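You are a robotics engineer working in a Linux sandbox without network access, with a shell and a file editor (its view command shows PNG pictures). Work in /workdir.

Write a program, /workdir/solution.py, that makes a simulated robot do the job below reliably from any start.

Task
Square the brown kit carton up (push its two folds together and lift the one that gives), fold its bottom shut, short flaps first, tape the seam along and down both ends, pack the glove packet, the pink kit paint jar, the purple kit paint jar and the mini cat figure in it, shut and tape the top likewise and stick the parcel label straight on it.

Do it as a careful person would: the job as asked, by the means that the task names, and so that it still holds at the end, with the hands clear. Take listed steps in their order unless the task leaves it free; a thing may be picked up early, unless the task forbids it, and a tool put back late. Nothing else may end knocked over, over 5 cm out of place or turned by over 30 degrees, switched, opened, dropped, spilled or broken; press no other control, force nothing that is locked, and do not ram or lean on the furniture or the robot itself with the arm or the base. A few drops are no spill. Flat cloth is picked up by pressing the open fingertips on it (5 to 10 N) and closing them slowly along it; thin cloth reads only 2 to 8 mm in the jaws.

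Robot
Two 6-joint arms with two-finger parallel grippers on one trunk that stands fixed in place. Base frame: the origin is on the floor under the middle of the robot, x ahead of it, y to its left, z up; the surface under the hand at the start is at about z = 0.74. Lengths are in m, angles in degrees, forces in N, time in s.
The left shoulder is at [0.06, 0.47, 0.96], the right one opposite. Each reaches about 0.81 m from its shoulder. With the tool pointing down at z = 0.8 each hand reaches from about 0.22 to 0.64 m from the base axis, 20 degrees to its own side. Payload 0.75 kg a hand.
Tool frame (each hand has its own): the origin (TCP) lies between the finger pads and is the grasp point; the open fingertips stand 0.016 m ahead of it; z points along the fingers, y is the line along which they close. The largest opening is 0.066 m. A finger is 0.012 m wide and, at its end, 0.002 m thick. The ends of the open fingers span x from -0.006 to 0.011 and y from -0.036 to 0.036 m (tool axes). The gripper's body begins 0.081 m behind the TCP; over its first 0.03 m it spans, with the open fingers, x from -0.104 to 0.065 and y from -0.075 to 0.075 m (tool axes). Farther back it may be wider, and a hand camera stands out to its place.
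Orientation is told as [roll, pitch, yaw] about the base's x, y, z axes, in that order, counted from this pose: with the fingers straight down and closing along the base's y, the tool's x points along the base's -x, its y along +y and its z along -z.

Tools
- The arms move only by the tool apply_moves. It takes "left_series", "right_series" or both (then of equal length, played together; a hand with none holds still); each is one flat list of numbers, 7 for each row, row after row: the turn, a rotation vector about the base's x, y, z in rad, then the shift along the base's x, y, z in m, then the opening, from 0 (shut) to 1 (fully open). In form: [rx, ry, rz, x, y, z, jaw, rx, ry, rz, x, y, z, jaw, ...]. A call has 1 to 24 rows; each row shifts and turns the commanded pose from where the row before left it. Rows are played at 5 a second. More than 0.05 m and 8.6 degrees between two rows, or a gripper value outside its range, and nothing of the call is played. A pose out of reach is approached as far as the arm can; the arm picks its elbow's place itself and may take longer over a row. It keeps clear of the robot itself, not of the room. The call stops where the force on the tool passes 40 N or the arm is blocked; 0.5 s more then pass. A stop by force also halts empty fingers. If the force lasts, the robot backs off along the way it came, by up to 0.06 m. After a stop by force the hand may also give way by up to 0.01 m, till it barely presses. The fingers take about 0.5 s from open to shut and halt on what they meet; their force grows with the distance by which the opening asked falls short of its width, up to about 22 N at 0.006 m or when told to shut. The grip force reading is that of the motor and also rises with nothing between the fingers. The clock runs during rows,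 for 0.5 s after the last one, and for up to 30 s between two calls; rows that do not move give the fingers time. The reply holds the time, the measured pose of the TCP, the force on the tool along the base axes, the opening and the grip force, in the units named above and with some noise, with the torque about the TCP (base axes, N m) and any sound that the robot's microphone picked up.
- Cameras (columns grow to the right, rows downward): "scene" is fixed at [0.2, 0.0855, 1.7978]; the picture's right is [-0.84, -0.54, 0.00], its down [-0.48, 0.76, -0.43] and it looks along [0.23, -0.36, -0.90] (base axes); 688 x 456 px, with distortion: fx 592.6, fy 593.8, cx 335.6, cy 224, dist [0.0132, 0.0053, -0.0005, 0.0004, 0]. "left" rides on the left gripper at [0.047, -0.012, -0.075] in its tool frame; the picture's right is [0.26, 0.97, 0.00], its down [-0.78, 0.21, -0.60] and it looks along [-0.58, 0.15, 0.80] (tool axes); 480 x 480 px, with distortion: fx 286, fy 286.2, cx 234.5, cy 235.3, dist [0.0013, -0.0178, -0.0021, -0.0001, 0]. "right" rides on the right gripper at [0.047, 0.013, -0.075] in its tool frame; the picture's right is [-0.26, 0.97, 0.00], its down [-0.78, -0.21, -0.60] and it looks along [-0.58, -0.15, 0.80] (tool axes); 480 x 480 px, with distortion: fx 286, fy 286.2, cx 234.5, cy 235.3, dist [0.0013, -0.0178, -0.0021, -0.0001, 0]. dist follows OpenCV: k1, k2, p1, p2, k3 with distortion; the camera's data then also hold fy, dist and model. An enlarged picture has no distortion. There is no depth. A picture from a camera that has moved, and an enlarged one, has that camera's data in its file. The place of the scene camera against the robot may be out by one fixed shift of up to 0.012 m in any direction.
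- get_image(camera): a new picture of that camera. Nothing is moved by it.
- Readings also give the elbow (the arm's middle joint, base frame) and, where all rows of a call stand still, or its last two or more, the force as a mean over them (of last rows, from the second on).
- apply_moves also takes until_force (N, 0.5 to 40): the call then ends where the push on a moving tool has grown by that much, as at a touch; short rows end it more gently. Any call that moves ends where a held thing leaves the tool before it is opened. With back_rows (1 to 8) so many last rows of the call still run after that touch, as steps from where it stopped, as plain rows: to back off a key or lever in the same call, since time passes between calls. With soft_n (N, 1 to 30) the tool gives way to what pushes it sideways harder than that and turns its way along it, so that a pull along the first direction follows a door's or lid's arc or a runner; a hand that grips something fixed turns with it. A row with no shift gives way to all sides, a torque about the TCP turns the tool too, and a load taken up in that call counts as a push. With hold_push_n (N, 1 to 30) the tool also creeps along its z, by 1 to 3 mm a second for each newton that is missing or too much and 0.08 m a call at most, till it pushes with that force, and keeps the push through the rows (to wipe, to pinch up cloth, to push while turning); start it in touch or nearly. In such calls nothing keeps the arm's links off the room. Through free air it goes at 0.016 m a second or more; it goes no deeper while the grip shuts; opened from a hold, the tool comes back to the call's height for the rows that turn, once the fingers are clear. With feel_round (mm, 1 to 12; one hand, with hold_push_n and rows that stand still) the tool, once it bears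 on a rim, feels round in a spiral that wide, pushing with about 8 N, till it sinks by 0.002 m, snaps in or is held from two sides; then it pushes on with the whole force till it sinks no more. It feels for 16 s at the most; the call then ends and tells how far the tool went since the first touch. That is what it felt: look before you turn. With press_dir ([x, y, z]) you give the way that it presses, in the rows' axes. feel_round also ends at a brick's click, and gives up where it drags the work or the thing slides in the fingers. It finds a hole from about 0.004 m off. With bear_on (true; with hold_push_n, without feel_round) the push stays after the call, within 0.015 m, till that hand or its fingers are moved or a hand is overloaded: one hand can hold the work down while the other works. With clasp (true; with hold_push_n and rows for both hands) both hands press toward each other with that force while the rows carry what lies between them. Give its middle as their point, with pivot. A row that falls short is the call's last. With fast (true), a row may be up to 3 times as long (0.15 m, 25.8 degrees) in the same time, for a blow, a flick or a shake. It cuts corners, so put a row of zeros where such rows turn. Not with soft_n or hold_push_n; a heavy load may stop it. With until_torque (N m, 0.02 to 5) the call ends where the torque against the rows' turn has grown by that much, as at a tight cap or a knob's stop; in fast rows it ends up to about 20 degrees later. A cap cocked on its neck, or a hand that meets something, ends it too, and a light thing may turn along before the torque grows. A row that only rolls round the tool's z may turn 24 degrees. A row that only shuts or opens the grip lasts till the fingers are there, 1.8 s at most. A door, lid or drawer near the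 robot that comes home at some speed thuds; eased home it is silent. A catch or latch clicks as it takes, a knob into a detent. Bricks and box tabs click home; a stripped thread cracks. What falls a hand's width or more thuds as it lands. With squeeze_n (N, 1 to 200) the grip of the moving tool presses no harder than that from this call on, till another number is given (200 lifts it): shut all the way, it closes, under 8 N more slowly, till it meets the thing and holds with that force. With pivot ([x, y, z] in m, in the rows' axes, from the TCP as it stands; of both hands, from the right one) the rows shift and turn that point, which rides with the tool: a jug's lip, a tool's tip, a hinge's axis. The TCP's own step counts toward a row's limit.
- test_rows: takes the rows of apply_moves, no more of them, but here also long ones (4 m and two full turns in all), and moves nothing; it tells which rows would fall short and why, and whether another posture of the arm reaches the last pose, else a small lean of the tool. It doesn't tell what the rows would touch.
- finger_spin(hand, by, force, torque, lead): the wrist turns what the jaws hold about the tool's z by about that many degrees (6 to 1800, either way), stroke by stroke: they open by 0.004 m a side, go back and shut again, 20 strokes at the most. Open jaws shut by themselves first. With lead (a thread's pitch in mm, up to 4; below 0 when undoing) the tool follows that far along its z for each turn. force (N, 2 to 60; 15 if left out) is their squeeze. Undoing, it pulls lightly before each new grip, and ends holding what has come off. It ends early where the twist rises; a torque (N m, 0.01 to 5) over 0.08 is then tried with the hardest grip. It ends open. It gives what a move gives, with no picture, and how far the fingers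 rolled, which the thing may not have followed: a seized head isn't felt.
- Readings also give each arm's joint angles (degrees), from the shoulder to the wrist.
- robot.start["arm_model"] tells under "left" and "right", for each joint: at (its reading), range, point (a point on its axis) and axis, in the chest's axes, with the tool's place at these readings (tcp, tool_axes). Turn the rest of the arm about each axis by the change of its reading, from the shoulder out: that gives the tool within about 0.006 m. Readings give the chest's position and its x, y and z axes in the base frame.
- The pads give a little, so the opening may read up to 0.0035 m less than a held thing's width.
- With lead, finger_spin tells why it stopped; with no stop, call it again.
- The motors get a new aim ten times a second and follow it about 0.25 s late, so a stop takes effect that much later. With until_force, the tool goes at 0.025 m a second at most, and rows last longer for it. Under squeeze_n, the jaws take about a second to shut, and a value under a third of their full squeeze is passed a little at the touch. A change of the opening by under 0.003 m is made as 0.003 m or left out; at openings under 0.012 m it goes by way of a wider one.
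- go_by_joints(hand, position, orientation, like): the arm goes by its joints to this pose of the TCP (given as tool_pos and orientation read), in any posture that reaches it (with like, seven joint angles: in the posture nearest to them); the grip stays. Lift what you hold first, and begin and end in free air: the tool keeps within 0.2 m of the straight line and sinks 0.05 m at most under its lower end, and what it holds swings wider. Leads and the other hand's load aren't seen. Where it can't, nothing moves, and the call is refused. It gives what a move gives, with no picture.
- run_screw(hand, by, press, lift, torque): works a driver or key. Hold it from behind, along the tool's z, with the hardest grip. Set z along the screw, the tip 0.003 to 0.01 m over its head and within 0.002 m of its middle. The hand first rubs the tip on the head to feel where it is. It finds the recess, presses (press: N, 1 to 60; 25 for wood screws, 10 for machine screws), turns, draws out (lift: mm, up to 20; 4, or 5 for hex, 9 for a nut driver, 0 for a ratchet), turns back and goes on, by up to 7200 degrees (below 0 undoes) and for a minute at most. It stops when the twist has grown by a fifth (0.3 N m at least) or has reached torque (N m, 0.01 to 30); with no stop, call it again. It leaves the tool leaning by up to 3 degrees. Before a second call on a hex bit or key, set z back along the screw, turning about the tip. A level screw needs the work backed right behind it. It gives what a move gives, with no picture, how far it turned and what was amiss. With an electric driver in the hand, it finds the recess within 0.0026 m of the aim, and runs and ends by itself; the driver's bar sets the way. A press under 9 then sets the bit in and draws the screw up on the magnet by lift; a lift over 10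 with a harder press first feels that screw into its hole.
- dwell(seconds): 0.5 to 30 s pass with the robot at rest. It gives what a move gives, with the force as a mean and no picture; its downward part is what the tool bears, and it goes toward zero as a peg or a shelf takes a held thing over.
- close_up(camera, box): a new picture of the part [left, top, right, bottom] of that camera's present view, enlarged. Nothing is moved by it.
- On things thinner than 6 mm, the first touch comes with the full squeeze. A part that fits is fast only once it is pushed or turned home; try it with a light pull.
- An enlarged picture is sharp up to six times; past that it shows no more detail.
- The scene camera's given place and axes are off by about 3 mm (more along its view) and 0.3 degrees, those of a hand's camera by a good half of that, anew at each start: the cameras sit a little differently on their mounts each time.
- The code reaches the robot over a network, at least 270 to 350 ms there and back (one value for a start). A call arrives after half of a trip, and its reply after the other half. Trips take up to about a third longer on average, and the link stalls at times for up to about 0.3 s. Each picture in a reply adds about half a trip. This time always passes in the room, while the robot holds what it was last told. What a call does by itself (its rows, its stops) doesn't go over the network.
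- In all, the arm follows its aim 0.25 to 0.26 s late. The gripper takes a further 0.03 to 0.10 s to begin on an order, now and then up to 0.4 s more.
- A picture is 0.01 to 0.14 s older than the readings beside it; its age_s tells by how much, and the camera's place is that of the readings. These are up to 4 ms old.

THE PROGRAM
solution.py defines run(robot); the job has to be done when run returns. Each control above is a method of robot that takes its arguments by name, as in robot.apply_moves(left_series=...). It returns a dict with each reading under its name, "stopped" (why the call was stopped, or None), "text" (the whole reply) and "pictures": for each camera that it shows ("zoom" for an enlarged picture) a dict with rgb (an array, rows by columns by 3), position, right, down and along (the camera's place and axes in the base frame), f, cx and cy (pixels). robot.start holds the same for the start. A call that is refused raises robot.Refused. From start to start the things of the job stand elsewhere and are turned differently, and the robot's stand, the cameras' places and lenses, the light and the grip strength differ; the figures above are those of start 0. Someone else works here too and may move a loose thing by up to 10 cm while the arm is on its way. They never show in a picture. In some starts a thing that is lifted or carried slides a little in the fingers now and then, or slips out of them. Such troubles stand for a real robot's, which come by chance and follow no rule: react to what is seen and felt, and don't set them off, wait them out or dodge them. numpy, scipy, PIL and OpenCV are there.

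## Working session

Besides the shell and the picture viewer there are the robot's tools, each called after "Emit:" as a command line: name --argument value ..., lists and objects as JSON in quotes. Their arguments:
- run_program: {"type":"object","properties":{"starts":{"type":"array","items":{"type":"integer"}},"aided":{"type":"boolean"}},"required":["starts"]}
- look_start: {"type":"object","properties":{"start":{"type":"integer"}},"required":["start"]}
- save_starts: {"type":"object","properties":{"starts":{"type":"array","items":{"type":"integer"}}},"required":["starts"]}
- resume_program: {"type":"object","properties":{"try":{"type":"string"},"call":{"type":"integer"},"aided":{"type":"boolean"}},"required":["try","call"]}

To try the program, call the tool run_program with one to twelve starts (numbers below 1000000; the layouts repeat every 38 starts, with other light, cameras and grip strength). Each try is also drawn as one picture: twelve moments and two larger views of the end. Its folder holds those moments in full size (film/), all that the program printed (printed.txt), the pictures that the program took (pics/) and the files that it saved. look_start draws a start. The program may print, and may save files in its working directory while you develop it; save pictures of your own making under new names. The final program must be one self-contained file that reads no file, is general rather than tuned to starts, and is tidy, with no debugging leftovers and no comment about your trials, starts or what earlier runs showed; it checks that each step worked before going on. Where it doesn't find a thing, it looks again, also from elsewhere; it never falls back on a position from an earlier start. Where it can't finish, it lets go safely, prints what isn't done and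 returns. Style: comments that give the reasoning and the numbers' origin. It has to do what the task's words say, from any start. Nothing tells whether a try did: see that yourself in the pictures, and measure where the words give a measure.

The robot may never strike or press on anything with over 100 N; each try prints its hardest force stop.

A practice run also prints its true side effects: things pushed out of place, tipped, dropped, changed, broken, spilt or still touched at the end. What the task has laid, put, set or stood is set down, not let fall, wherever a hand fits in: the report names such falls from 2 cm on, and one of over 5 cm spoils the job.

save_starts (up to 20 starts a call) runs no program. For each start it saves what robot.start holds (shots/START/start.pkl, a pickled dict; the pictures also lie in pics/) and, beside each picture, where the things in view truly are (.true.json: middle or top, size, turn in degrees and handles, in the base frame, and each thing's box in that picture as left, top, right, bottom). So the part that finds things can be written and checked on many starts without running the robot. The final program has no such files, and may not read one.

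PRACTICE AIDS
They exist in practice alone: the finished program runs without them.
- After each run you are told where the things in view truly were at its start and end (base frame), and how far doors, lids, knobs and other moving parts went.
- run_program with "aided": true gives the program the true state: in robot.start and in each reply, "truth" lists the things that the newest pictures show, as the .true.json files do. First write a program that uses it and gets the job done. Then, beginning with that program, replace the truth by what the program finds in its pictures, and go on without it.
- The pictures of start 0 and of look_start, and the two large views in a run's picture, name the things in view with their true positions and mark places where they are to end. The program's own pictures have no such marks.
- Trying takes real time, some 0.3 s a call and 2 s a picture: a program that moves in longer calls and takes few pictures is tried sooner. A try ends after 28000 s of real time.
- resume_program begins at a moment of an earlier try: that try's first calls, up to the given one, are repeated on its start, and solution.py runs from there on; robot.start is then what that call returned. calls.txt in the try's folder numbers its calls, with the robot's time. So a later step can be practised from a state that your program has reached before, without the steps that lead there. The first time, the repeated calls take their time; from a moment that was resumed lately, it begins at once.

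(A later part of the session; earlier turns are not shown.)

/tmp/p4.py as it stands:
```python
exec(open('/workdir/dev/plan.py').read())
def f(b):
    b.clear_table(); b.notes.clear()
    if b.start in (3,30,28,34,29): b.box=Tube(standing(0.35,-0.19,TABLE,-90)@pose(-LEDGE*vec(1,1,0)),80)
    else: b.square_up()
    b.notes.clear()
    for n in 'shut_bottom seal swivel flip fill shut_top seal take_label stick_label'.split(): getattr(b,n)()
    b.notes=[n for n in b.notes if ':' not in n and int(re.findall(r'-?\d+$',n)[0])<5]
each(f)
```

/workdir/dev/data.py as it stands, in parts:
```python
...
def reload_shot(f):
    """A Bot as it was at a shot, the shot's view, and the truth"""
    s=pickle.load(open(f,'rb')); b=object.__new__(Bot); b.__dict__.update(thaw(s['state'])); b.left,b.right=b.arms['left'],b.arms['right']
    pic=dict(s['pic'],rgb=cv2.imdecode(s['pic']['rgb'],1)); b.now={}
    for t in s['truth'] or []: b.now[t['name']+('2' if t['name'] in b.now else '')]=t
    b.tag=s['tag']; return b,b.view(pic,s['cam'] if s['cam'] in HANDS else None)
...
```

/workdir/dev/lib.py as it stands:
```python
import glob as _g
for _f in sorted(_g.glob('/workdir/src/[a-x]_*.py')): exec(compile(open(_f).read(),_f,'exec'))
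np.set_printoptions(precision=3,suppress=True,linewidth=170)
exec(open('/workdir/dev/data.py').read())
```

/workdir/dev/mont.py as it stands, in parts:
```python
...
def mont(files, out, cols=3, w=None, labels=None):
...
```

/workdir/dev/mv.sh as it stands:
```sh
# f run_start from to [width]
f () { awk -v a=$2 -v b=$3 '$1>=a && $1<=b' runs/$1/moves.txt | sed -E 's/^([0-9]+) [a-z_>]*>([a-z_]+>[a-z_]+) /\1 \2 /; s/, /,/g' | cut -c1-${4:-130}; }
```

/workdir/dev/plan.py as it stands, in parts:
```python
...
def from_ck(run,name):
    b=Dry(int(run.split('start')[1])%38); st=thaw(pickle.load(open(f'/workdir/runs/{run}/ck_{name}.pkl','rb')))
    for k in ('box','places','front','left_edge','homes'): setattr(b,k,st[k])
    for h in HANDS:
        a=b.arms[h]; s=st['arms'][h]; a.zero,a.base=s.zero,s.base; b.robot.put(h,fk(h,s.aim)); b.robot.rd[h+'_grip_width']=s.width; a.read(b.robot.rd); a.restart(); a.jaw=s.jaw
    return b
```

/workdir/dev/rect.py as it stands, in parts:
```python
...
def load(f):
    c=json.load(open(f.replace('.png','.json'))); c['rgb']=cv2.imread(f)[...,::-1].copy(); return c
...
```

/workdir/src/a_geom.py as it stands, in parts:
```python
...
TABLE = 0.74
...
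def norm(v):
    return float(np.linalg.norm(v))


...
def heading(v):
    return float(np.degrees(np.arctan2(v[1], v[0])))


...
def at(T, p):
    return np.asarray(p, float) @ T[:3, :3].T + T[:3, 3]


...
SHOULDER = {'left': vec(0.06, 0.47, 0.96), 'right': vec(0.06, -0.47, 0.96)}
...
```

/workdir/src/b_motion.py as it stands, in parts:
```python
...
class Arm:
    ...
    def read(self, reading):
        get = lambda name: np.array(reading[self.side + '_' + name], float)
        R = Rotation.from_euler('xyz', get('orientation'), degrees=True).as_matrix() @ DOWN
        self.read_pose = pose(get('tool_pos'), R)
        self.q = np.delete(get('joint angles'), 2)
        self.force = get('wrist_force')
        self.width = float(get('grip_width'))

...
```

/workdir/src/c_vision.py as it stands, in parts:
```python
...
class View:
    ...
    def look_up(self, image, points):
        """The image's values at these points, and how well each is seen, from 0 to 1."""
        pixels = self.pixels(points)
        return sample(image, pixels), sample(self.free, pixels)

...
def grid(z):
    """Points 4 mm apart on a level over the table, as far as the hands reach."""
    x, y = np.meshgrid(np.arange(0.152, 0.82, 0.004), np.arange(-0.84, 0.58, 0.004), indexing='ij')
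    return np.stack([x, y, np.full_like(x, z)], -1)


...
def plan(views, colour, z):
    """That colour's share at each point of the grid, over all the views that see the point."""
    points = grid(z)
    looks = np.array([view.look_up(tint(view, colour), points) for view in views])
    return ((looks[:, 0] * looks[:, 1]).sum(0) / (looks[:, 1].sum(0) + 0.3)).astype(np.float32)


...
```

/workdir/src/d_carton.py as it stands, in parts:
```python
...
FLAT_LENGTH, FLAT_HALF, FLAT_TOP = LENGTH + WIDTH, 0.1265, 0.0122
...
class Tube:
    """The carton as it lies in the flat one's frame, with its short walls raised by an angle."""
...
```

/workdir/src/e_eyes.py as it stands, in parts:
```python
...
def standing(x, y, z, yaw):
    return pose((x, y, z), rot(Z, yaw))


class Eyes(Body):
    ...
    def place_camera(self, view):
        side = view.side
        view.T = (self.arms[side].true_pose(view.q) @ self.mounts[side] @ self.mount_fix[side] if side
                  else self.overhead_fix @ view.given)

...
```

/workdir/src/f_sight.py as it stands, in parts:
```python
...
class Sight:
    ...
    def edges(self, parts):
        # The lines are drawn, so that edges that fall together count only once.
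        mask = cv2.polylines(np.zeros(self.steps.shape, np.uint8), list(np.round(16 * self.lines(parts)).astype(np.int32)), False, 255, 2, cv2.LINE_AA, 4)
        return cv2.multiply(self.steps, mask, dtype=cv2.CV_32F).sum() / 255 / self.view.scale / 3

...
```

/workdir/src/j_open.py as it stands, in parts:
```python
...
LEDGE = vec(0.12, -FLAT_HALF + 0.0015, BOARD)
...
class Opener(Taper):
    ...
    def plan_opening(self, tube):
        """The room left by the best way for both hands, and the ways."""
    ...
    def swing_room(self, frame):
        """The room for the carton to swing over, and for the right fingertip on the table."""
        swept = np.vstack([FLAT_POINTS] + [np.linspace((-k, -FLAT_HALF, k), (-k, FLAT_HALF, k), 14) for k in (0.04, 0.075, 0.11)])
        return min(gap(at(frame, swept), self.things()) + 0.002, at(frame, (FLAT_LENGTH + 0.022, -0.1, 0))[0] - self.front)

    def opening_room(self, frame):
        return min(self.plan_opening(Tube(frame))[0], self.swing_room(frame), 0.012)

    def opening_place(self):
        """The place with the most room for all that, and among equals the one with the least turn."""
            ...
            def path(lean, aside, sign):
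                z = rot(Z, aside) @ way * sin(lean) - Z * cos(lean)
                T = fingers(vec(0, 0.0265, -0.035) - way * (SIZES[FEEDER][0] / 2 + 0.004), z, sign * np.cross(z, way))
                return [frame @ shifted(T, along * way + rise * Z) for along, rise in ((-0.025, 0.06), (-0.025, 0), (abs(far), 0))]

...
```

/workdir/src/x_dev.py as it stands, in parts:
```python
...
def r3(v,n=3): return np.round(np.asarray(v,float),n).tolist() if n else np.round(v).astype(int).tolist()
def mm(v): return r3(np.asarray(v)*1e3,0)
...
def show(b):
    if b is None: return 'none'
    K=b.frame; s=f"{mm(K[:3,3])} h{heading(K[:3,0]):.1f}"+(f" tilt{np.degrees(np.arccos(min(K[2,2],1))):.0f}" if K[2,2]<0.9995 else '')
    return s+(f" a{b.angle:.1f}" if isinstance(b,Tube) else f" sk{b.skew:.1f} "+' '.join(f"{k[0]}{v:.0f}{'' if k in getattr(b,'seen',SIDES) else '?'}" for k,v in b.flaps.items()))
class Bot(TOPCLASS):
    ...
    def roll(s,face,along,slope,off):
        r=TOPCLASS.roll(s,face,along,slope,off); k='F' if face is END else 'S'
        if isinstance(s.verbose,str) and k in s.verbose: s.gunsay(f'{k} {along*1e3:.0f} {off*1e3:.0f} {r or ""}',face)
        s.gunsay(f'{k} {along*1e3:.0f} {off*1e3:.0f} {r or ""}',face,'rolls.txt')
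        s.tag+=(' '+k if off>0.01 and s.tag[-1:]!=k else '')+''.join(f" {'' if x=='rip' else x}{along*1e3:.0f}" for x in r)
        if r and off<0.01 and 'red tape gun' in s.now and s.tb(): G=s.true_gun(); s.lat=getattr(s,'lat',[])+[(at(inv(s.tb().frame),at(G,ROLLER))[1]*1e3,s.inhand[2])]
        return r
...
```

```bash
cd /workdir; cat dev/data.py; cat dev/plan.py; cat dev/p4.py; ls runs/116_start30 | head -30; ls runs/116_start30/pics | tail -12; ls runs/116_start30/film
```

```text
import glob,json,os,time
def shots(run): return [pickle.load(open(f,'rb')) for f in sorted(glob.glob(f'/workdir/runs/{run}/shot_*.pkl'))]
def mont(ims,cols,w,out='/workdir/v/a.png'):
    ims=[cv2.resize(np.clip(i,0,255).astype(np.uint8),(w,int(i.shape[0]*w/i.shape[1])),interpolation=cv2.INTER_AREA) for i in ims]
    ims=[np.dstack([i]*3) if i.ndim==2 else i for i in ims]
    rows=[ims[k:k+cols] for k in range(0,len(ims),cols)]; o=[]
    for r in rows:
        R_=np.zeros((max(i.shape[0] for i in r),cols*w,3),np.uint8)
        for k,i in enumerate(r): R_[:i.shape[0],k*w:(k+1)*w]=i
        o.append(R_)
    cv2.imwrite(out,np.vstack(o)[...,::-1])
def load(run):
    """Eyes with the views of a survey run, the truth, the shots"""
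    start=int(run.split('start')[1]); st=pickle.load(open(f'/workdir/shots/{start}/start.pkl','rb')) if start<38 else None
    class R: pass
    R.start=st; b=Eyes(R); S=shots(run); T={}
    for s in S:
        for t in s['truth'] or []: T[t['name']+(str(t['centre']) if 'jar' in t['name'] else '')]=t
    def view(s):
        for h in HANDS: b.arms[h].q=s['q'][h]; b.arms[h].width=s['w'][h]
        v=b.view(s['pic'],s['cam'] if s['cam'] in HANDS else None); v.tag=s['tag']; return v
    return b,view,S,T
RUNS=[os.path.basename(d) for d in sorted(glob.glob('/workdir/runs/079_*'),key=lambda d:int(d.split('start')[1]))]
def calibrated(run):
    b,view,S,T=load(run); c=pickle.load(open(f'/workdir/runs/{run}/cal.pkl','rb'))
    for h in HANDS: b.arms[h].__dict__.update(c['arms'][h])
    b.__dict__.update(c['own']); F={}
    for k,t in T.items():
        if 'centre' in t and 'yaw' in t: F[k]=c['gauge']@pose(t['centre'],rot(Z,t['yaw']))
    return b,[view(s) for s in S],F
def rect(v,K,z,half,n=160,im=None):
    a=np.linspace(-half,half,n); x,y=np.meshgrid(a,-a); P_=at(K,np.stack([x,y,0*x+z],-1)); c,w=v.look_up(v.rgb if im is None else im,P_)
    return c*(0.4+0.6*(w[...,None] if c.ndim==3 else w)),w.mean()
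def reload_shot(f):
    """A Bot as it was at a shot, the shot's view, and the truth"""
    s=pickle.load(open(f,'rb')); b=object.__new__(Bot); b.__dict__.update(thaw(s['state'])); b.left,b.right=b.arms['left'],b.arms['right']
    pic=dict(s['pic'],rgb=cv2.imdecode(s['pic']['rgb'],1)); b.now={}
    for t in s['truth'] or []: b.now[t['name']+('2' if t['name'] in b.now else '')]=t
    b.tag=s['tag']; return b,b.view(pic,s['cam'] if s['cam'] in HANDS else None)
def dots(v,P_,c=(0,255,0),im=None,r=1):
    im=np.clip(v.rgb,0,255).astype(np.uint8).copy() if im is None else im
    for p in v.pixels(P_).reshape(-1,2): cv2.circle(im,tuple(int(x) for x in np.clip(np.round(p),-9,9999)),r,c,-1)
    return im
"""kinematic stand-in: Dry(start) has the true layout and perfect arms"""
exec(open('/workdir/dev/lib.py').read())
import sys,traceback,copy
DB=pickle.load(open('/workdir/dev/db.pkl','rb')); FRICTION[:]=0; SAG[:]=0
class Fake:
    class Refused(Exception): pass
    def __init__(s,start):
        s.start=pickle.load(open(f'/workdir/shots/{start}/start.pkl','rb')); s.rd=dict(s.start); s.n=s.rows=0; s.cmd={}; s.hold=0.002
        for h in HANDS: s.put(h,HOME[h]); s.start.update({k:v for k,v in s.rd.items() if k!='pictures'})
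    def put(s,h,T):
        q=ik(h,T); s.cmd[h]=T
        if q is not None: s.rd[h+'_joint angles']=list(np.insert(q,2,0))
        s.rd[h+'_tool_pos']=list(T[:3,3]); s.rd[h+'_orientation']=Rotation.from_matrix(T[:3,:3]@DOWN.T).as_euler('xyz',degrees=True)
    def reply(s): s.n+=1; return dict(s.rd,text='',stopped=None,pictures={})
    def apply_moves(s,left_series=None,right_series=None,**k):
        s.rows+=len(left_series or right_series)//7
        for h,r in (('left',left_series),('right',right_series)):
            if r:
                T=s.cmd[h]
                for row in np.reshape(r,(-1,7)): T=pose(T[:3,3]+row[3:6],Rotation.from_rotvec(row[:3]).as_matrix()@T[:3,:3])
                s.put(h,T); s.rd[h+'_grip_width']=max(row[6]*0.066,s.hold if 'squeeze_n' in k or s.rd[h+'_grip_width']==s.hold else 0)
        return s.reply()
    def __getattr__(s,n): return lambda **k:s.reply()
class Dry(TOPCLASS):
    def __init__(s,start):
        F=Fake(start); st=pickle.load(open(f'/workdir/shots/{start}/start.pkl','rb')); R=copy.copy(F.start)
        s.mk=None; F.start=st; TOPCLASS.__init__(s,F)
        for h in HANDS: s.arms[h].read(F.rd); s.arms[h].restart()
        d=DB[start]; s.places=dict(d['places']); s.box=Tube(d['flat']); s.front,s.left_edge=d['edges'] or (0.25,0.42)
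        s.places.setdefault(LEAFLET,standing(0.68,-0.25,TABLE,0)); s.places.setdefault(GUN,standing(0.52,-0.64,0.769,5)); s.notes=[]; s.start=start
    def ck(s,n): pass
    def lower(s,sides,*a,**k): return s.arms[list(sides)[0]].tcp[2,3]-0.006
    def pin_ledge(s,w,h): K=s.box.frame; TOPCLASS.pin_ledge(s,w,h); s.box.frame=K; return 0
    def roll(s,face,along,slope,off):
        TOPCLASS.roll(s,face,along,slope,off); return ['rip'] if off<0 else []
    def check_label(s): pass
    def sight_gun(s): return 1
    def match(s,*a): return 0,None
    def look_down(s,*a): pass
    def seam_taped(s): return True
    def feel_table(s,*a): TOPCLASS.feel_table(s,*a); return 0
    def check_place(s,side,name): return np.eye(4)
    def report(s,t): raise
    def unbend(s,st,fl,*a):
        TOPCLASS.unbend(s,st,fl,*a)
    def check_pinch(s,side): pass
    def find_box(s,*a,**k): s.go_home(*HANDS); return True
    def find_again(s,name): raise Trouble('find again '+name)
    def rate(s,*a,**k): s.found=TOPCLASS.rate(s,*a,**k); return s.found
    def best(s,side,make,*a,**k):
        o=TOPCLASS.best(s,side,make,*a,**k); s.rate(side,[make(*o)],*a[1:4]); s.notes.append(f"{sys._getframe(1).f_code.co_name[:6]}.{side[0]}{s.found[0]*1e3:.0f}"); s.way=o; return o
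    def pick(s,side,name,T):
        s.robot.hold=SIZES[name][1]; s.notes.append(f"{side[0]}:{name[:3]}{np.degrees(np.arccos(min(1,-T[2,2]))):.0f}"); return TOPCLASS.pick(s,side,name,T)
    def take_gun(s): s.robot.hold=0.022; TOPCLASS.take_gun(s)
    def return_gun(s): TOPCLASS.return_gun(s); s.robot.hold=0.002
    def release(s,*a): s.robot.hold=0.002; return TOPCLASS.release(s,*a)
def each(f,starts=None):
    from multiprocessing import Pool
    global _f; _f=f
    with Pool(2) as p:
        for line in p.imap(_one,starts or [int(a) for a in sys.argv[1:]] or range(38)): print(line,flush=True)
def _one(start):
    b=Dry(start); t0=time.time()
    try: r=_f(b) or ''
    except Trouble as e: r=f'TROUBLE {e} in '+'>'.join(f.name for f in traceback.extract_tb(e.__traceback__)[2:])
    return f"{start} {' '.join(b.notes)} {r} [{b.robot.n} calls {b.robot.rows} rows {time.time()-t0:.0f}s]"
def why(b,side,path,boxes,width=0.0):
    arm=b.arms[side]; out=[]
    for T in path:
        q=arm.joints_for(T)
        if q is None: out.append('ik'); continue
        R=b.room(side,[],width); pts=at(T,R.points); g=[gap(pts,[x]) for x in boxes]; k=int(np.argmin(g))
        w=R.points[np.argmin([gap(p[None],[boxes[k]]) for p in pts])]
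        out.append(f"s{slack(side,q)*1e3:.0f} a{R.clearance(q)*1e3:.0f} g{g[k]*1e3:.0f}#{k-len(boxes)}{mm(w)} q{r3(q,0)}")
    return '\n   '.join(out)
def from_ck(run,name):
    b=Dry(int(run.split('start')[1])%38); st=thaw(pickle.load(open(f'/workdir/runs/{run}/ck_{name}.pkl','rb')))
    for k in ('box','places','front','left_edge','homes'): setattr(b,k,st[k])
    for h in HANDS:
        a=b.arms[h]; s=st['arms'][h]; a.zero,a.base=s.zero,s.base; b.robot.put(h,fk(h,s.aim)); b.robot.rd[h+'_grip_width']=s.width; a.read(b.robot.rd); a.restart(); a.jaw=s.jaw
    return b
exec(open('/workdir/dev/plan.py').read())
def f(b):
    b.make_room(); b.square_up(); b.notes.clear()
    for n in 'shut_bottom seal swivel flip fill shut_top seal put_back take_label stick_label'.split(): getattr(b,n)()
    b.notes=[n for n in b.notes if ':' not in n and int(re.findall(r'-?\d+$',n)[0])<5]
each(f)
calls.txt
ck_fill.pkl
ck_flip.pkl
ck_make_room.pkl
ck_put_back.pkl
ck_seal_bottom.pkl
ck_seal_top.pkl
ck_shut_bottom.pkl
ck_shut_top.pkl
ck_square_up.pkl
ck_survey.pkl
ck_swivel.pkl
cks.txt
film
film.png
log.txt
moves.txt
pics
printed.txt
rolls.txt
shot_0003.pkl
shot_0004.pkl
shot_0005.pkl
shot_0007.pkl
shot_0009.pkl
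shot_0011.pkl
shot_0013.pkl
shot_0016.pkl
shot_0018.pkl
shot_0021.pkl
842_zoom.json
842_zoom.png
855_zoom.json
855_zoom.png
907_zoom.json
907_zoom.png
960_zoom.json
960_zoom.png
963_right.json
963_right.png
975_zoom.json
975_zoom.png
00_0s.png
01_51s.png
02_123s.png
03_198s.png
04_317s.png
05_499s.png
06_797s.png
07_985s.png
08_1219s.png
09_1501s.png
10_1852s.png
11_2056s.png
```

View /workdir/runs/116_start30/film.png

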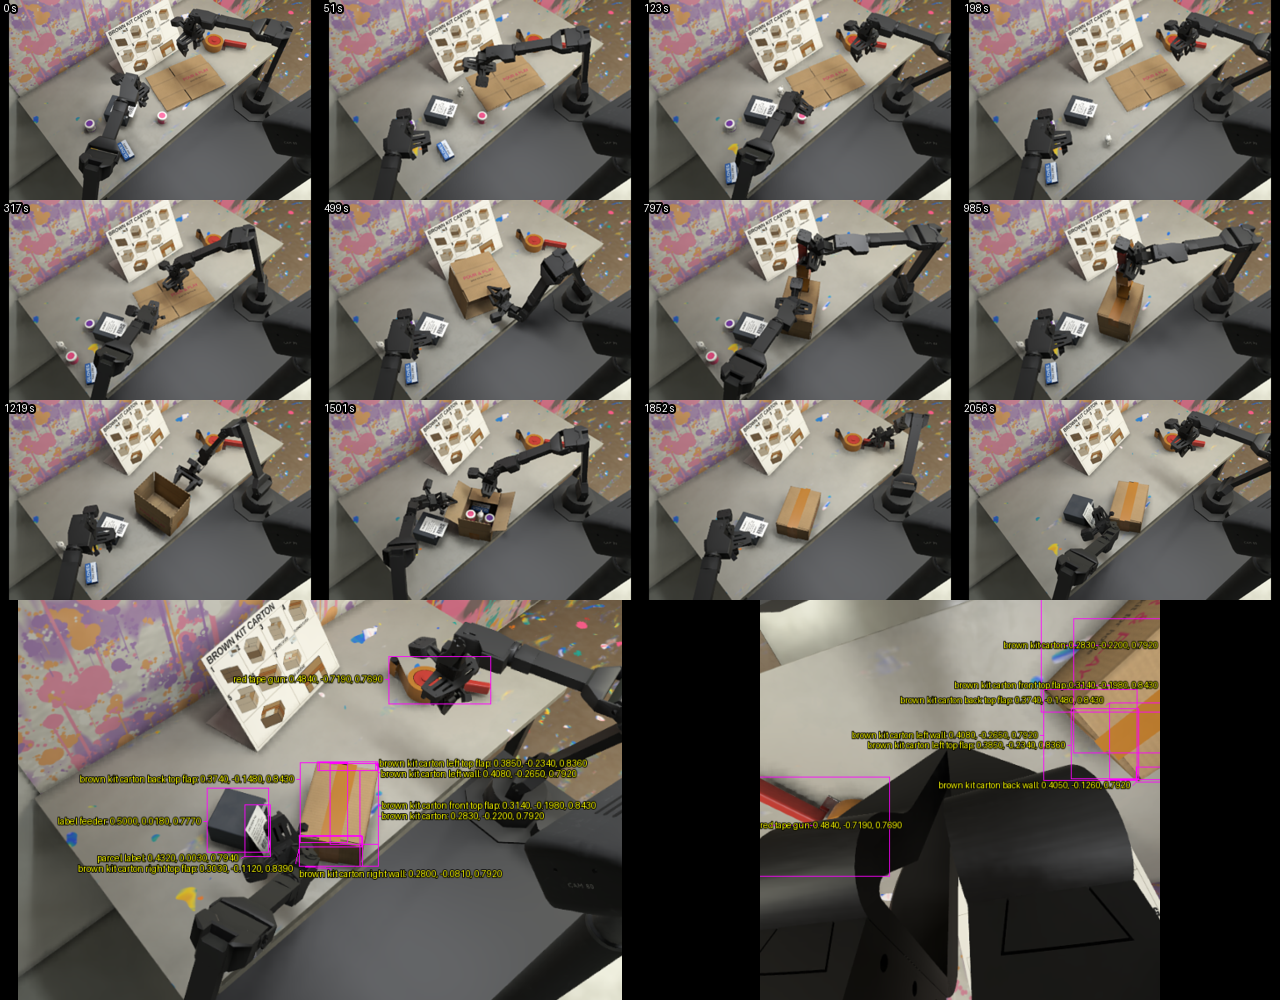

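```bash
cd /workdir; . dev/mv.sh; f 116_start30 1084 1136; sed -n 1084,1140p runs/116_start30/calls.txt | cut -c1-60 | tr '\n' ';'; cat > /tmp/a.py <<'E'
exec(open('/workdir/dev/lib.py').read())
F=sorted(glob.glob('runs/116_start30/shot_*.pkl'))[-6:]; ims=[]
for f in F:
    b,v=reload_shot(f); print(f[-8:],b.tag,[ (k,t['centre'],t['tilt']) for k,t in b.now.items() if 'label' in k]); ims.append(v.rgb)
mont(ims,3,400)
E
python3 /tmp/a.py
```

```text
1086 put_back>push_feeder L[2,2,0]w65.7 R[-2,0,0]w49.8 [351,-111,844] h120.9 sk-2.4 n91 f94 l90 r90
1087 push_feeder>trace L[1,0,1]w65.7 R[-3,0,-1]w49.8 [351,-111,844] h120.8 sk-2.4 n91 f94 l90 r90
1088 push_feeder>trace L[0,8,-3]w65.7 R[-3,0,0]w49.8 [351,-111,844] h120.8 sk-2.4 n91 f94 l90 r90
1089 push_feeder>trace L[-1,13,-7]w65.7 R[-3,0,0]w49.8 [351,-111,844] h120.8 sk-2.4 n91 f94 l90 r90
1090 push_feeder>trace L[-1,14,-7]w65.7 R[-3,0,0]w49.8 [351,-111,844] h120.8 sk-2.4 n91 f94 l90 r90
1091 push_feeder>trace L[-1,12,-6]w65.7 R[-3,0,0]w49.8 [351,-111,844] h120.8 sk-2.4 n91 f94 l90 r90
1092 push_feeder>trace L[0,12,-7]w65.7 R[-3,-1,0]w49.8 [351,-111,844] h120.8 sk-2.4 n91 f94 l90 r90
1093 push_feeder>trace L[0,14,-8]w65.7 R[-3,-1,0]w49.8 [351,-111,844] h120.8 sk-2.4 n91 f94 l90 r90
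1094 push_feeder>trace L[1,15,-8]w65.7 R[-4,0,0]w49.8 [351,-111,844] h120.8 sk-2.4 n91 f94 l90 r90
1095 push_feeder>trace L[1,12,-6]w65.7 R[-4,0,0]w49.8 [351,-111,844] h120.8 sk-2.4 n91 f94 l90 r90
1096 push_feeder>trace L[2,10,-5]w65.7 R[-4,0,0]w49.8 [351,-111,844] h120.8 sk-2.4 n91 f94 l90 r90
1097 push_feeder>trace L[0,7,-7]w65.7 R[-4,0,0]w49.8 [351,-111,844] h120.8 sk-2.4 n91 f94 l90 r90
1098 put_back>push_feeder L[2,1,-1]w65.7 R[-4,0,0]w49.8 [351,-111,844] h120.8 sk-2.4 n91 f94 l90 r90
1108 slide_box>slide L[1,1,4]w0.0 R[-2,0,1]w0.0 [351,-111,844] h120.9 sk-2.4 n91 f94 l90 r90
1109 slide>lower L[1,1,2]w0.0 R[-1,1,0]w0.0 [351,-111,844] h120.9 sk-2.4 n91 f94 l90 r90
1110 slide>lower L[2,0,11]w0.0 R[-1,0,1]w0.0 [352,-112,844] h120.5 sk-2.4 n91 f94 l90 r90
1111 slide>lower L[2,-1,14]w0.0 R[-1,0,5]w0.0 [352,-112,844] h120.5 sk-2.4 n91 f94 l90 r90
1112 slide>lower L[2,-1,13]w0.0 R[-1,0,7]w0.0 [352,-112,844] h120.5 sk-2.4 n91 f94 l90 r90
1113 slide_box>slide L[9,3,13]w0.0 R[1,4,7]w0.0 [350,-163,844] h123.8 sk-2.4 n91 f94 l90 r90
1114 slide_box>slide L[9,2,14]w0.0 R[2,5,7]w0.0 [346,-169,844] h125.8 sk-2.4 n91 f94 l90 r90
1115 slide_box>slide L[1,1,-1]w0.0 R[-2,-1,-1]w0.0 [345,-171,844] h125.3 sk-2.4 n91 f94 l90 r90
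1122 take_label L[1,-2,5]w25.0 R[1,-2,4]w0.0 [345,-171,844] h125.3 sk-2.4 n91 f94 l90 r90
1124 take_label>descend L[2,2,2]w25.0 R[1,-2,4]w0.0 [345,-171,844] h125.3 sk-2.4 n91 f94 l90 r90
1127 take_label>shift L[-1,1,-7]w0.0 R[1,-3,4]w0.0 [345,-171,844] h125.3 sk-2.4 n91 f94 l90 r90
1128 take_label>shift L[-1,-2,-6]w0.0 R[1,-3,4]w0.0 [345,-171,844] h125.3 sk-2.4 n91 f94 l90 r90
1084 1953.7 s apply_moves;1085 1954.1 s close_up;1086 1956.4 s apply_moves;1087 1957.8 s apply_moves;1088 1959.3 s apply_moves;1089 1961.0 s apply_moves;1090 1962.7 s apply_moves;1091 1964.3 s apply_moves;1092 1965.8 s apply_moves;1093 1967.2 s apply_moves;1094 1968.7 s apply_moves;1095 1969.8 s apply_moves;1096 1970.9 s apply_moves;1097 1972.0 s apply_moves;1098 1975.6 s apply_moves;1099 1978.1 s apply_moves;1100 1978.5 s close_up;1101 1980.8 s apply_moves;1102 1983.7 s apply_moves;1103 1985.0 s apply_moves;1104 1987.2 s apply_moves;1105 1988.3 s apply_moves;1106 1989.3 s apply_moves;1107 1990.5 s apply_moves;1108 1991.8 s apply_moves;1109 1993.0 s apply_moves;1110 1994.3 s apply_moves;1111 1995.3 s apply_moves;1112 1996.4 s apply_moves;1113 1998.7 s apply_moves;1114 1999.9 s apply_moves;1115 2001.4 s apply_moves;1116 2004.2 s apply_moves;1117 2006.2 s apply_moves;1118 2006.5 s close_up;1119 2013.4 s apply_moves;1120 2016.7 s apply_moves;1121 2017.0 s close_up;1122 2018.8 s apply_moves;1123 2019.8 s apply_moves;1124 2021.9 s apply_moves;1125 2022.9 s apply_moves;1126 2024.8 s apply_moves;1127 2027.9 s apply_moves;1128 2029.3 s apply_moves;1129 2035.1 s apply_moves;1130 2040.1 s apply_moves;1131 2040.5 s close_up;1132 2047.2 s apply_moves;1133 2052.9 s apply_moves;1134 2054.8 s apply_moves;1135 2055.1 s close_up;1136 2056.2 s get_image;1100.pkl put_back>push_feeder>check_place [('parcel label', [0.477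, 0.006, 0.815], 0), ('label feeder', [0.5, 0.018, 0.777], 0)]
1118.pkl take_label>place_box>insist [('parcel label', [0.477, 0.006, 0.815], 0)]
1121.pkl take_label>check_place [('parcel label', [0.477, 0.006, 0.815], 0), ('label feeder', [0.5, 0.018, 0.777], 0)]
1131.pkl take_label [('parcel label', [0.432, 0.003, 0.794], 71)]
1135.pkl take_label>check_place [('parcel label', [0.432, 0.003, 0.794], 71), ('label feeder', [0.5, 0.018, 0.777], 0)]
1136.pkl  [('parcel label', [0.432, 0.003, 0.794], 71), ('label feeder', [0.5, 0.018, 0.777], 0)]
```

View /workdir/v/a.png

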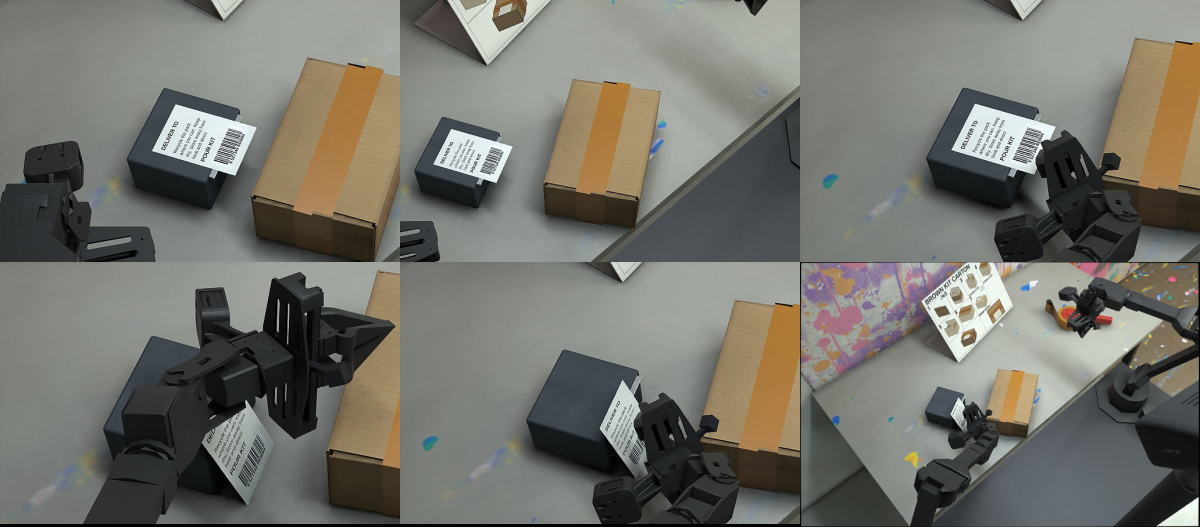

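```bash
cd /workdir; cat > /tmp/a.py <<'E'
exec(open('/workdir/dev/plan.py').read())
b=from_ck('116_start23','make_room'); g=b.opening_place(); print(show(Tube(g)),b.opening_room(g),b.swing_room(g),b.plan_opening(Tube(g)))
print({k:(mm(v[:2,3]),round(heading(v[:3,0]))) for k,v in b.places.items()})
for x,y,h in ((492,-66,-114.3),(525,-87,-109),(529,-88,-110),(541,-38,-114),(549,-96,-116.2),(530,-65,-112.8)):
    K=standing(x/1e3,y/1e3,TABLE,h); print(x,y,h,mm(at(K,LEDGE)),round(b.swing_room(K),3),b.plan_opening(Tube(K))[0],'fing',at(K,(FLAT_LENGTH+0.022,-0.1,0))[0]-b.front,'sh',norm((at(K, (FLAT_LENGTH + 0.025, -0.1, 0)) - SHOULDER['right'])[:2]))
E
python3 /tmp/a.py; . dev/mv.sh; f 116_start23 90 137 | grep -v lower; grep -h square_up runs/11[36]_*/log.txt | wc -l;  for d in runs/11[36]_*; do echo -n "$(basename $d):$(grep -c '^[0-9]* square_up' $d/log.txt) "; done
```

```text
[542, -89, 740] h-115.0 a2.0 0.006973976959799231 0.006973976959799231 (0.01123875758418516, (44, 20, 1), (36, 15, 1))
{'leaflet': ([735, -168], 3), 'label feeder': ([602, 60], -88), 'tape gun': ([521, -532], 32), 'pink jar': ([440, 265], 0), 'cat figure': ([364, 426], -50), 'purple jar': ([448, 426], 0), 'glove packet': ([556, 402], 0)}
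492 -66 -114.3 [329, -124, 743] -0.032 -1 fing -0.032453956236747294 sh 0.1975981452298328
525 -87 -109 [368, -160, 743] -0.005 0.011977629762569985 fing 0.030825425892862746 sh 0.24548172262260168
529 -88 -110 [370, -158, 743] -0.005 0.011977629762569829 fing 0.028958841737746932 sh 0.24412056184598202
541 -38 -114 [378, -97, 743] -0.001 0.015 fing 0.018204690150026126 sh 0.2548299867556618
549 -96 -116.2 [384, -148, 743] 0.002 0.011245452871750236 fing 0.014203868738203007 sh 0.23373635861525072
530 -65 -112.8 [368, -127, 743] 0.001 0.010928489576564743 fing 0.013907574951925517 sh 0.23843022806031688
92 bring_flat>slide L[2,-4,6]w65.9 R[0,1,1]w0.0 [409,-89,740] h-90.9 a2.0
95 bring_flat>slide L[2,-4,8]w65.9 R[5,-2,6]w0.0 [444,-51,740] h-99.0 a2.0
96 bring_flat>slide L[2,-4,8]w65.9 R[7,-5,6]w0.0 [443,-49,740] h-98.9 a2.0
97 bring_flat>slide L[2,-4,8]w65.9 R[1,0,0]w0.0 [441,-47,740] h-98.7 a2.0
105 bring_flat>slide L[1,2,1]w0.3 R[1,1,1]w0.0 [441,-47,740] h-98.7 a2.0
108 bring_flat>slide L[-5,-7,11]w0.0 R[2,1,7]w0.0 [490,-65,740] h-112.3 a2.0
109 bring_flat>slide L[-5,-9,12]w0.0 R[3,3,7]w0.0 [496,-65,740] h-114.4 a2.0
110 bring_flat>slide L[-1,0,-3]w0.0 R[0,-1,0]w0.0 [496,-64,740] h-114.6 a2.0
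118 bring_flat>slide L[0,3,1]w0.0 R[-2,1,1]w0.0 [496,-64,740] h-114.6 a2.0
121 bring_flat>slide L[0,3,1]w0.0 R[0,7,8]w0.0 [523,-78,740] h-108.8 a2.0
122 bring_flat>slide L[0,3,1]w0.0 R[1,9,8]w0.0 [526,-85,740] h-108.8 a2.0
123 bring_flat>slide L[0,3,1]w0.0 R[0,2,0]w0.0 [525,-87,740] h-109.0 a2.0
130 bring_flat>slide L[0,4,1]w0.0 R[-1,0,0]w0.0 [525,-87,740] h-109.0 a2.0
133 bring_flat>slide L[0,4,2]w0.0 R[6,1,6]w0.0 [482,-56,740] h-108.7 a2.0
134 bring_flat>slide L[0,4,2]w0.0 R[8,3,6]w0.0 [477,-55,740] h-109.3 a2.0
135 bring_flat>slide L[0,4,2]w0.0 R[1,1,-1]w0.0 [476,-55,740] h-109.1 a2.0
109
113_start1:3 113_start10:2 113_start13:0 113_start16:3 113_start17:0 113_start27:9 113_start28:3 113_start29:10 113_start3:0 113_start30:0 113_start34:2 113_start5:2 116_start10:2 116_start17:7 116_start19:5 116_start22:3 116_start23:18 116_start25:0 116_start26:2 116_start27:12 116_start3:5 116_start30:6 116_start33:4 116_start36:2 
```

```bash
cd /workdir; cat > /tmp/b.py <<'E'
exec(open('/workdir/dev/lib.py').read())
F=sorted(glob.glob('runs/116_start25/shot_*.pkl')); ims=[]
print(len(F))
for f in F[:2]+F[14:20]:
    b,v=reload_shot(f); print(f[-8:],b.tag); ims.append(v.rgb)
print(b.front,b.left_edge,{k:mm(v[:3,3]) for k,v in b.places.items()})
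mont(ims,4,380)
E
python3 /tmp/b.py
```

```text
51
0003.pkl survey>look_everywhere
0004.pkl survey>look_everywhere
0033.pkl survey>look_everywhere>look_round
0037.pkl survey>find_again>look_closer
0039.pkl survey>find_again>look_closer>look_round
0041.pkl survey>find_again>look_closer>look_round
0043.pkl survey>find_again>look_closer>look_round
0045.pkl survey>find_again>look_closer>look_round
0.27600000000000013 0.31600000000000106 {'leaflet': [762, -137, 740], 'label feeder': [551, 253, 815], 'tape gun': [506, -508, 769], 'pink jar': [575, 25, 765], 'purple jar': [399, 255, 765]}
```

View /workdir/v/a.png

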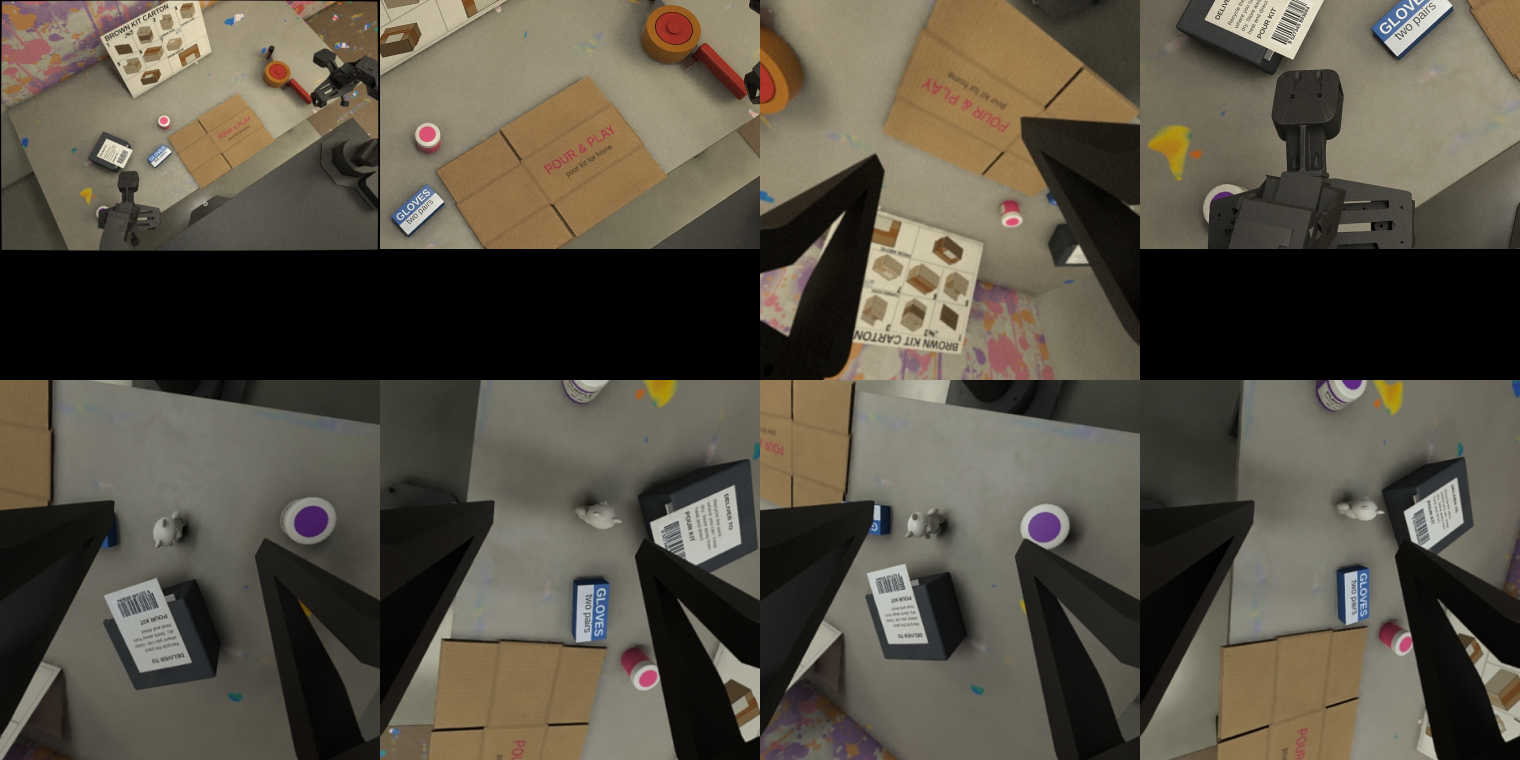

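```bash
cd /workdir; ls -d runs/*/ | wc -l; for r in 079 10 11; do ls runs/${r}*/shot_0003.pkl 2>/dev/null | wc -l; done; cat > /tmp/e.py <<'E'
exec(open('/workdir/dev/lib.py').read())
from multiprocessing import Pool
def survey_views(run):
    F=sorted(glob.glob(f'runs/{run}/shot_*.pkl')); V_=[]
    ck=f'runs/{run}/ck_survey.pkl'
    for f in F[:15]:
        b,v=reload_shot(f)
        if 'look_everywhere' in b.tag: V_.append(v)
    b,_=reload_shot(F[15])
    for v in V_: b.place_camera(v)
    return b,V_
def one(run):
    b,views=survey_views(run); light=plan(views,'light',TABLE)
    return run,b.left_edge,light,[(v.look_up(v.light,grid(TABLE))) for v in views]
if __name__=='__main__':
    R=[os.path.basename(d) for d in sorted(glob.glob('runs/11[36]_*'))]
    with Pool(2) as p: out=p.map(one,R)
    pickle.dump(out,open('/tmp/edges.pkl','wb'))
    mont([255*l[::-1,::-1][:,:200] for _,_,l,_ in out],6,200); print([(r[-7:],round(e,3)) for r,e,_,_ in out])
E
OMP_NUM_THREADS=1 python3 /tmp/e.py
```

```text
201
0
37
34
[('_start1', np.float64(0.42)), ('start10', np.float64(0.42)), ('start13', np.float64(0.52)), ('start16', np.float64(0.516)), ('start17', np.float64(0.468)), ('start27', np.float64(0.368)), ('start28', np.float64(0.516)), ('start29', np.float64(0.464)), ('_start3', np.float64(0.416)), ('start30', np.float64(0.368)), ('start34', np.float64(0.524)), ('_start5', np.float64(0.464)), ('start10', np.float64(0.42)), ('start17', np.float64(0.468)), ('start19', np.float64(0.416)), ('start22', np.float64(0.516)), ('start23', np.float64(0.464)), ('start25', np.float64(0.316)), ('start26', np.float64(0.468)), ('start27', np.float64(0.368)), ('_start3', np.float64(0.416)), ('start30', np.float64(0.368)), ('start33', np.float64(0.364)), ('start36', np.float64(0.516))]
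```

View /workdir/v/a.png

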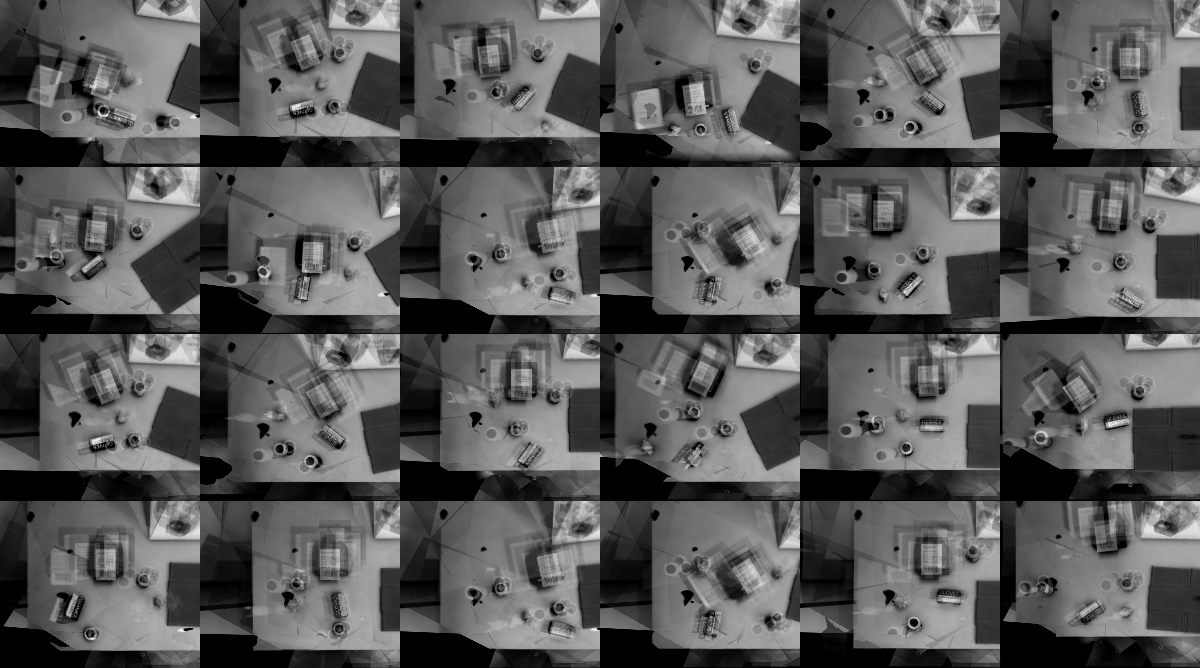

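```bash
cd /workdir; cat > /tmp/e2.py <<'E'
exec(open('/workdir/dev/lib.py').read())
out=pickle.load(open('/tmp/edges.pkl','rb')); points=grid(TABLE); xs, ys = points[:, 0, 0], points[0, :, 1]
for r,e,light,_ in out:
    rise = np.median((np.roll(light, -1, 0) - np.roll(light, 1, 0))[:, (ys > -0.7) & (ys < 0.3)], 1)*(xs>0.16)*(xs<0.33)
    fall = np.median((np.roll(light, 1, 1) - np.roll(light, -1, 1))[(xs > 0.35) & (xs < 0.7)], 0)*(ys>0.3)*(ys<0.572)
    def two(a,c):
        k=a.argmax(); b=a.copy(); b[max(k-3,0):k+4]=0; return f'{c[k]:.3f} {a[k]:.2f} next {b.max():.2f}'
    print(r,two(rise,xs),'|',two(fall,ys))
DB=pickle.load(open('/workdir/dev/db.pkl','rb')); print({k:r3(d['edges'],2) if d['edges'] else None for k,d in DB.items()})
E
python3 /tmp/e2.py
```

```text
113_start1 0.268 0.30 next 0.13 | 0.420 0.18 next 0.03
113_start10 0.272 0.34 next 0.12 | 0.420 0.25 next 0.01
113_start13 0.272 0.27 next 0.04 | 0.520 0.22 next 0.03
113_start16 0.176 0.08 next 0.07 | 0.516 0.13 next 0.01
113_start17 0.224 0.36 next 0.01 | 0.468 0.16 next 0.01
113_start27 0.224 0.27 next 0.02 | 0.368 0.30 next 0.01
113_start28 0.228 0.35 next 0.03 | 0.516 0.22 next 0.02
113_start29 0.224 0.35 next 0.03 | 0.464 0.17 next 0.01
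113_start3 0.224 0.27 next 0.11 | 0.416 0.22 next 0.01
113_start30 0.228 0.40 next 0.02 | 0.368 0.24 next 0.01
113_start34 0.232 0.27 next 0.04 | 0.524 0.20 next 0.02
113_start5 0.216 0.30 next 0.03 | 0.464 0.20 next 0.01
116_start10 0.272 0.33 next 0.12 | 0.420 0.24 next 0.01
116_start17 0.224 0.37 next 0.01 | 0.468 0.16 next 0.02
116_start19 0.272 0.33 next 0.11 | 0.416 0.18 next 0.01
116_start22 0.228 0.34 next 0.07 | 0.516 0.18 next 0.02
116_start23 0.272 0.31 next 0.05 | 0.464 0.20 next 0.01
116_start25 0.276 0.30 next 0.09 | 0.568 0.21 next 0.01
116_start26 0.220 0.31 next 0.06 | 0.468 0.19 next 0.07
116_start27 0.224 0.27 next 0.02 | 0.368 0.30 next 0.01
116_start3 0.224 0.28 next 0.11 | 0.416 0.20 next 0.01
116_start30 0.228 0.39 next 0.02 | 0.368 0.23 next 0.01
116_start33 0.228 0.29 next 0.01 | 0.364 0.19 next 0.07
116_start36 0.276 0.35 next 0.02 | 0.516 0.26 next 0.04
{0: [0.22, 0.37], 1: [0.27, 0.42], 2: [0.27, 0.52], 3: [0.22, 0.42], 4: [0.22, 0.46], 5: [0.22, 0.46], 6: [0.22, 0.52], 7: [0.29, 0.42], 8: [0.28, 0.36], 9: [0.22, 0.46], 10: [0.27, 0.42], 11: [0.22, 0.42], 12: [0.27, 0.42], 13: [0.27, 0.52], 14: [0.27, 0.42], 15: [0.27, 0.42], 16: [0.18, 0.52], 17: [0.22, 0.47], 18: [0.22, 0.47], 19: [0.27, 0.42], 20: [0.27, 0.52], 21: [0.22, 0.46], 22: [0.23, 0.52], 23: [0.27, 0.46], 24: [0.27, 0.36], 25: [0.28, 0.52], 26: [0.22, 0.47], 27: [0.22, 0.37], 28: [0.23, 0.52], 29: [0.22, 0.46], 30: [0.23, 0.37], 31: [0.23, 0.36], 32: [0.22, 0.37], 33: [0.23, 0.36], 34: [0.23, 0.52], 35: [0.27, 0.52], 36: [0.28, 0.52], 37: [0.22, 0.46]}
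```

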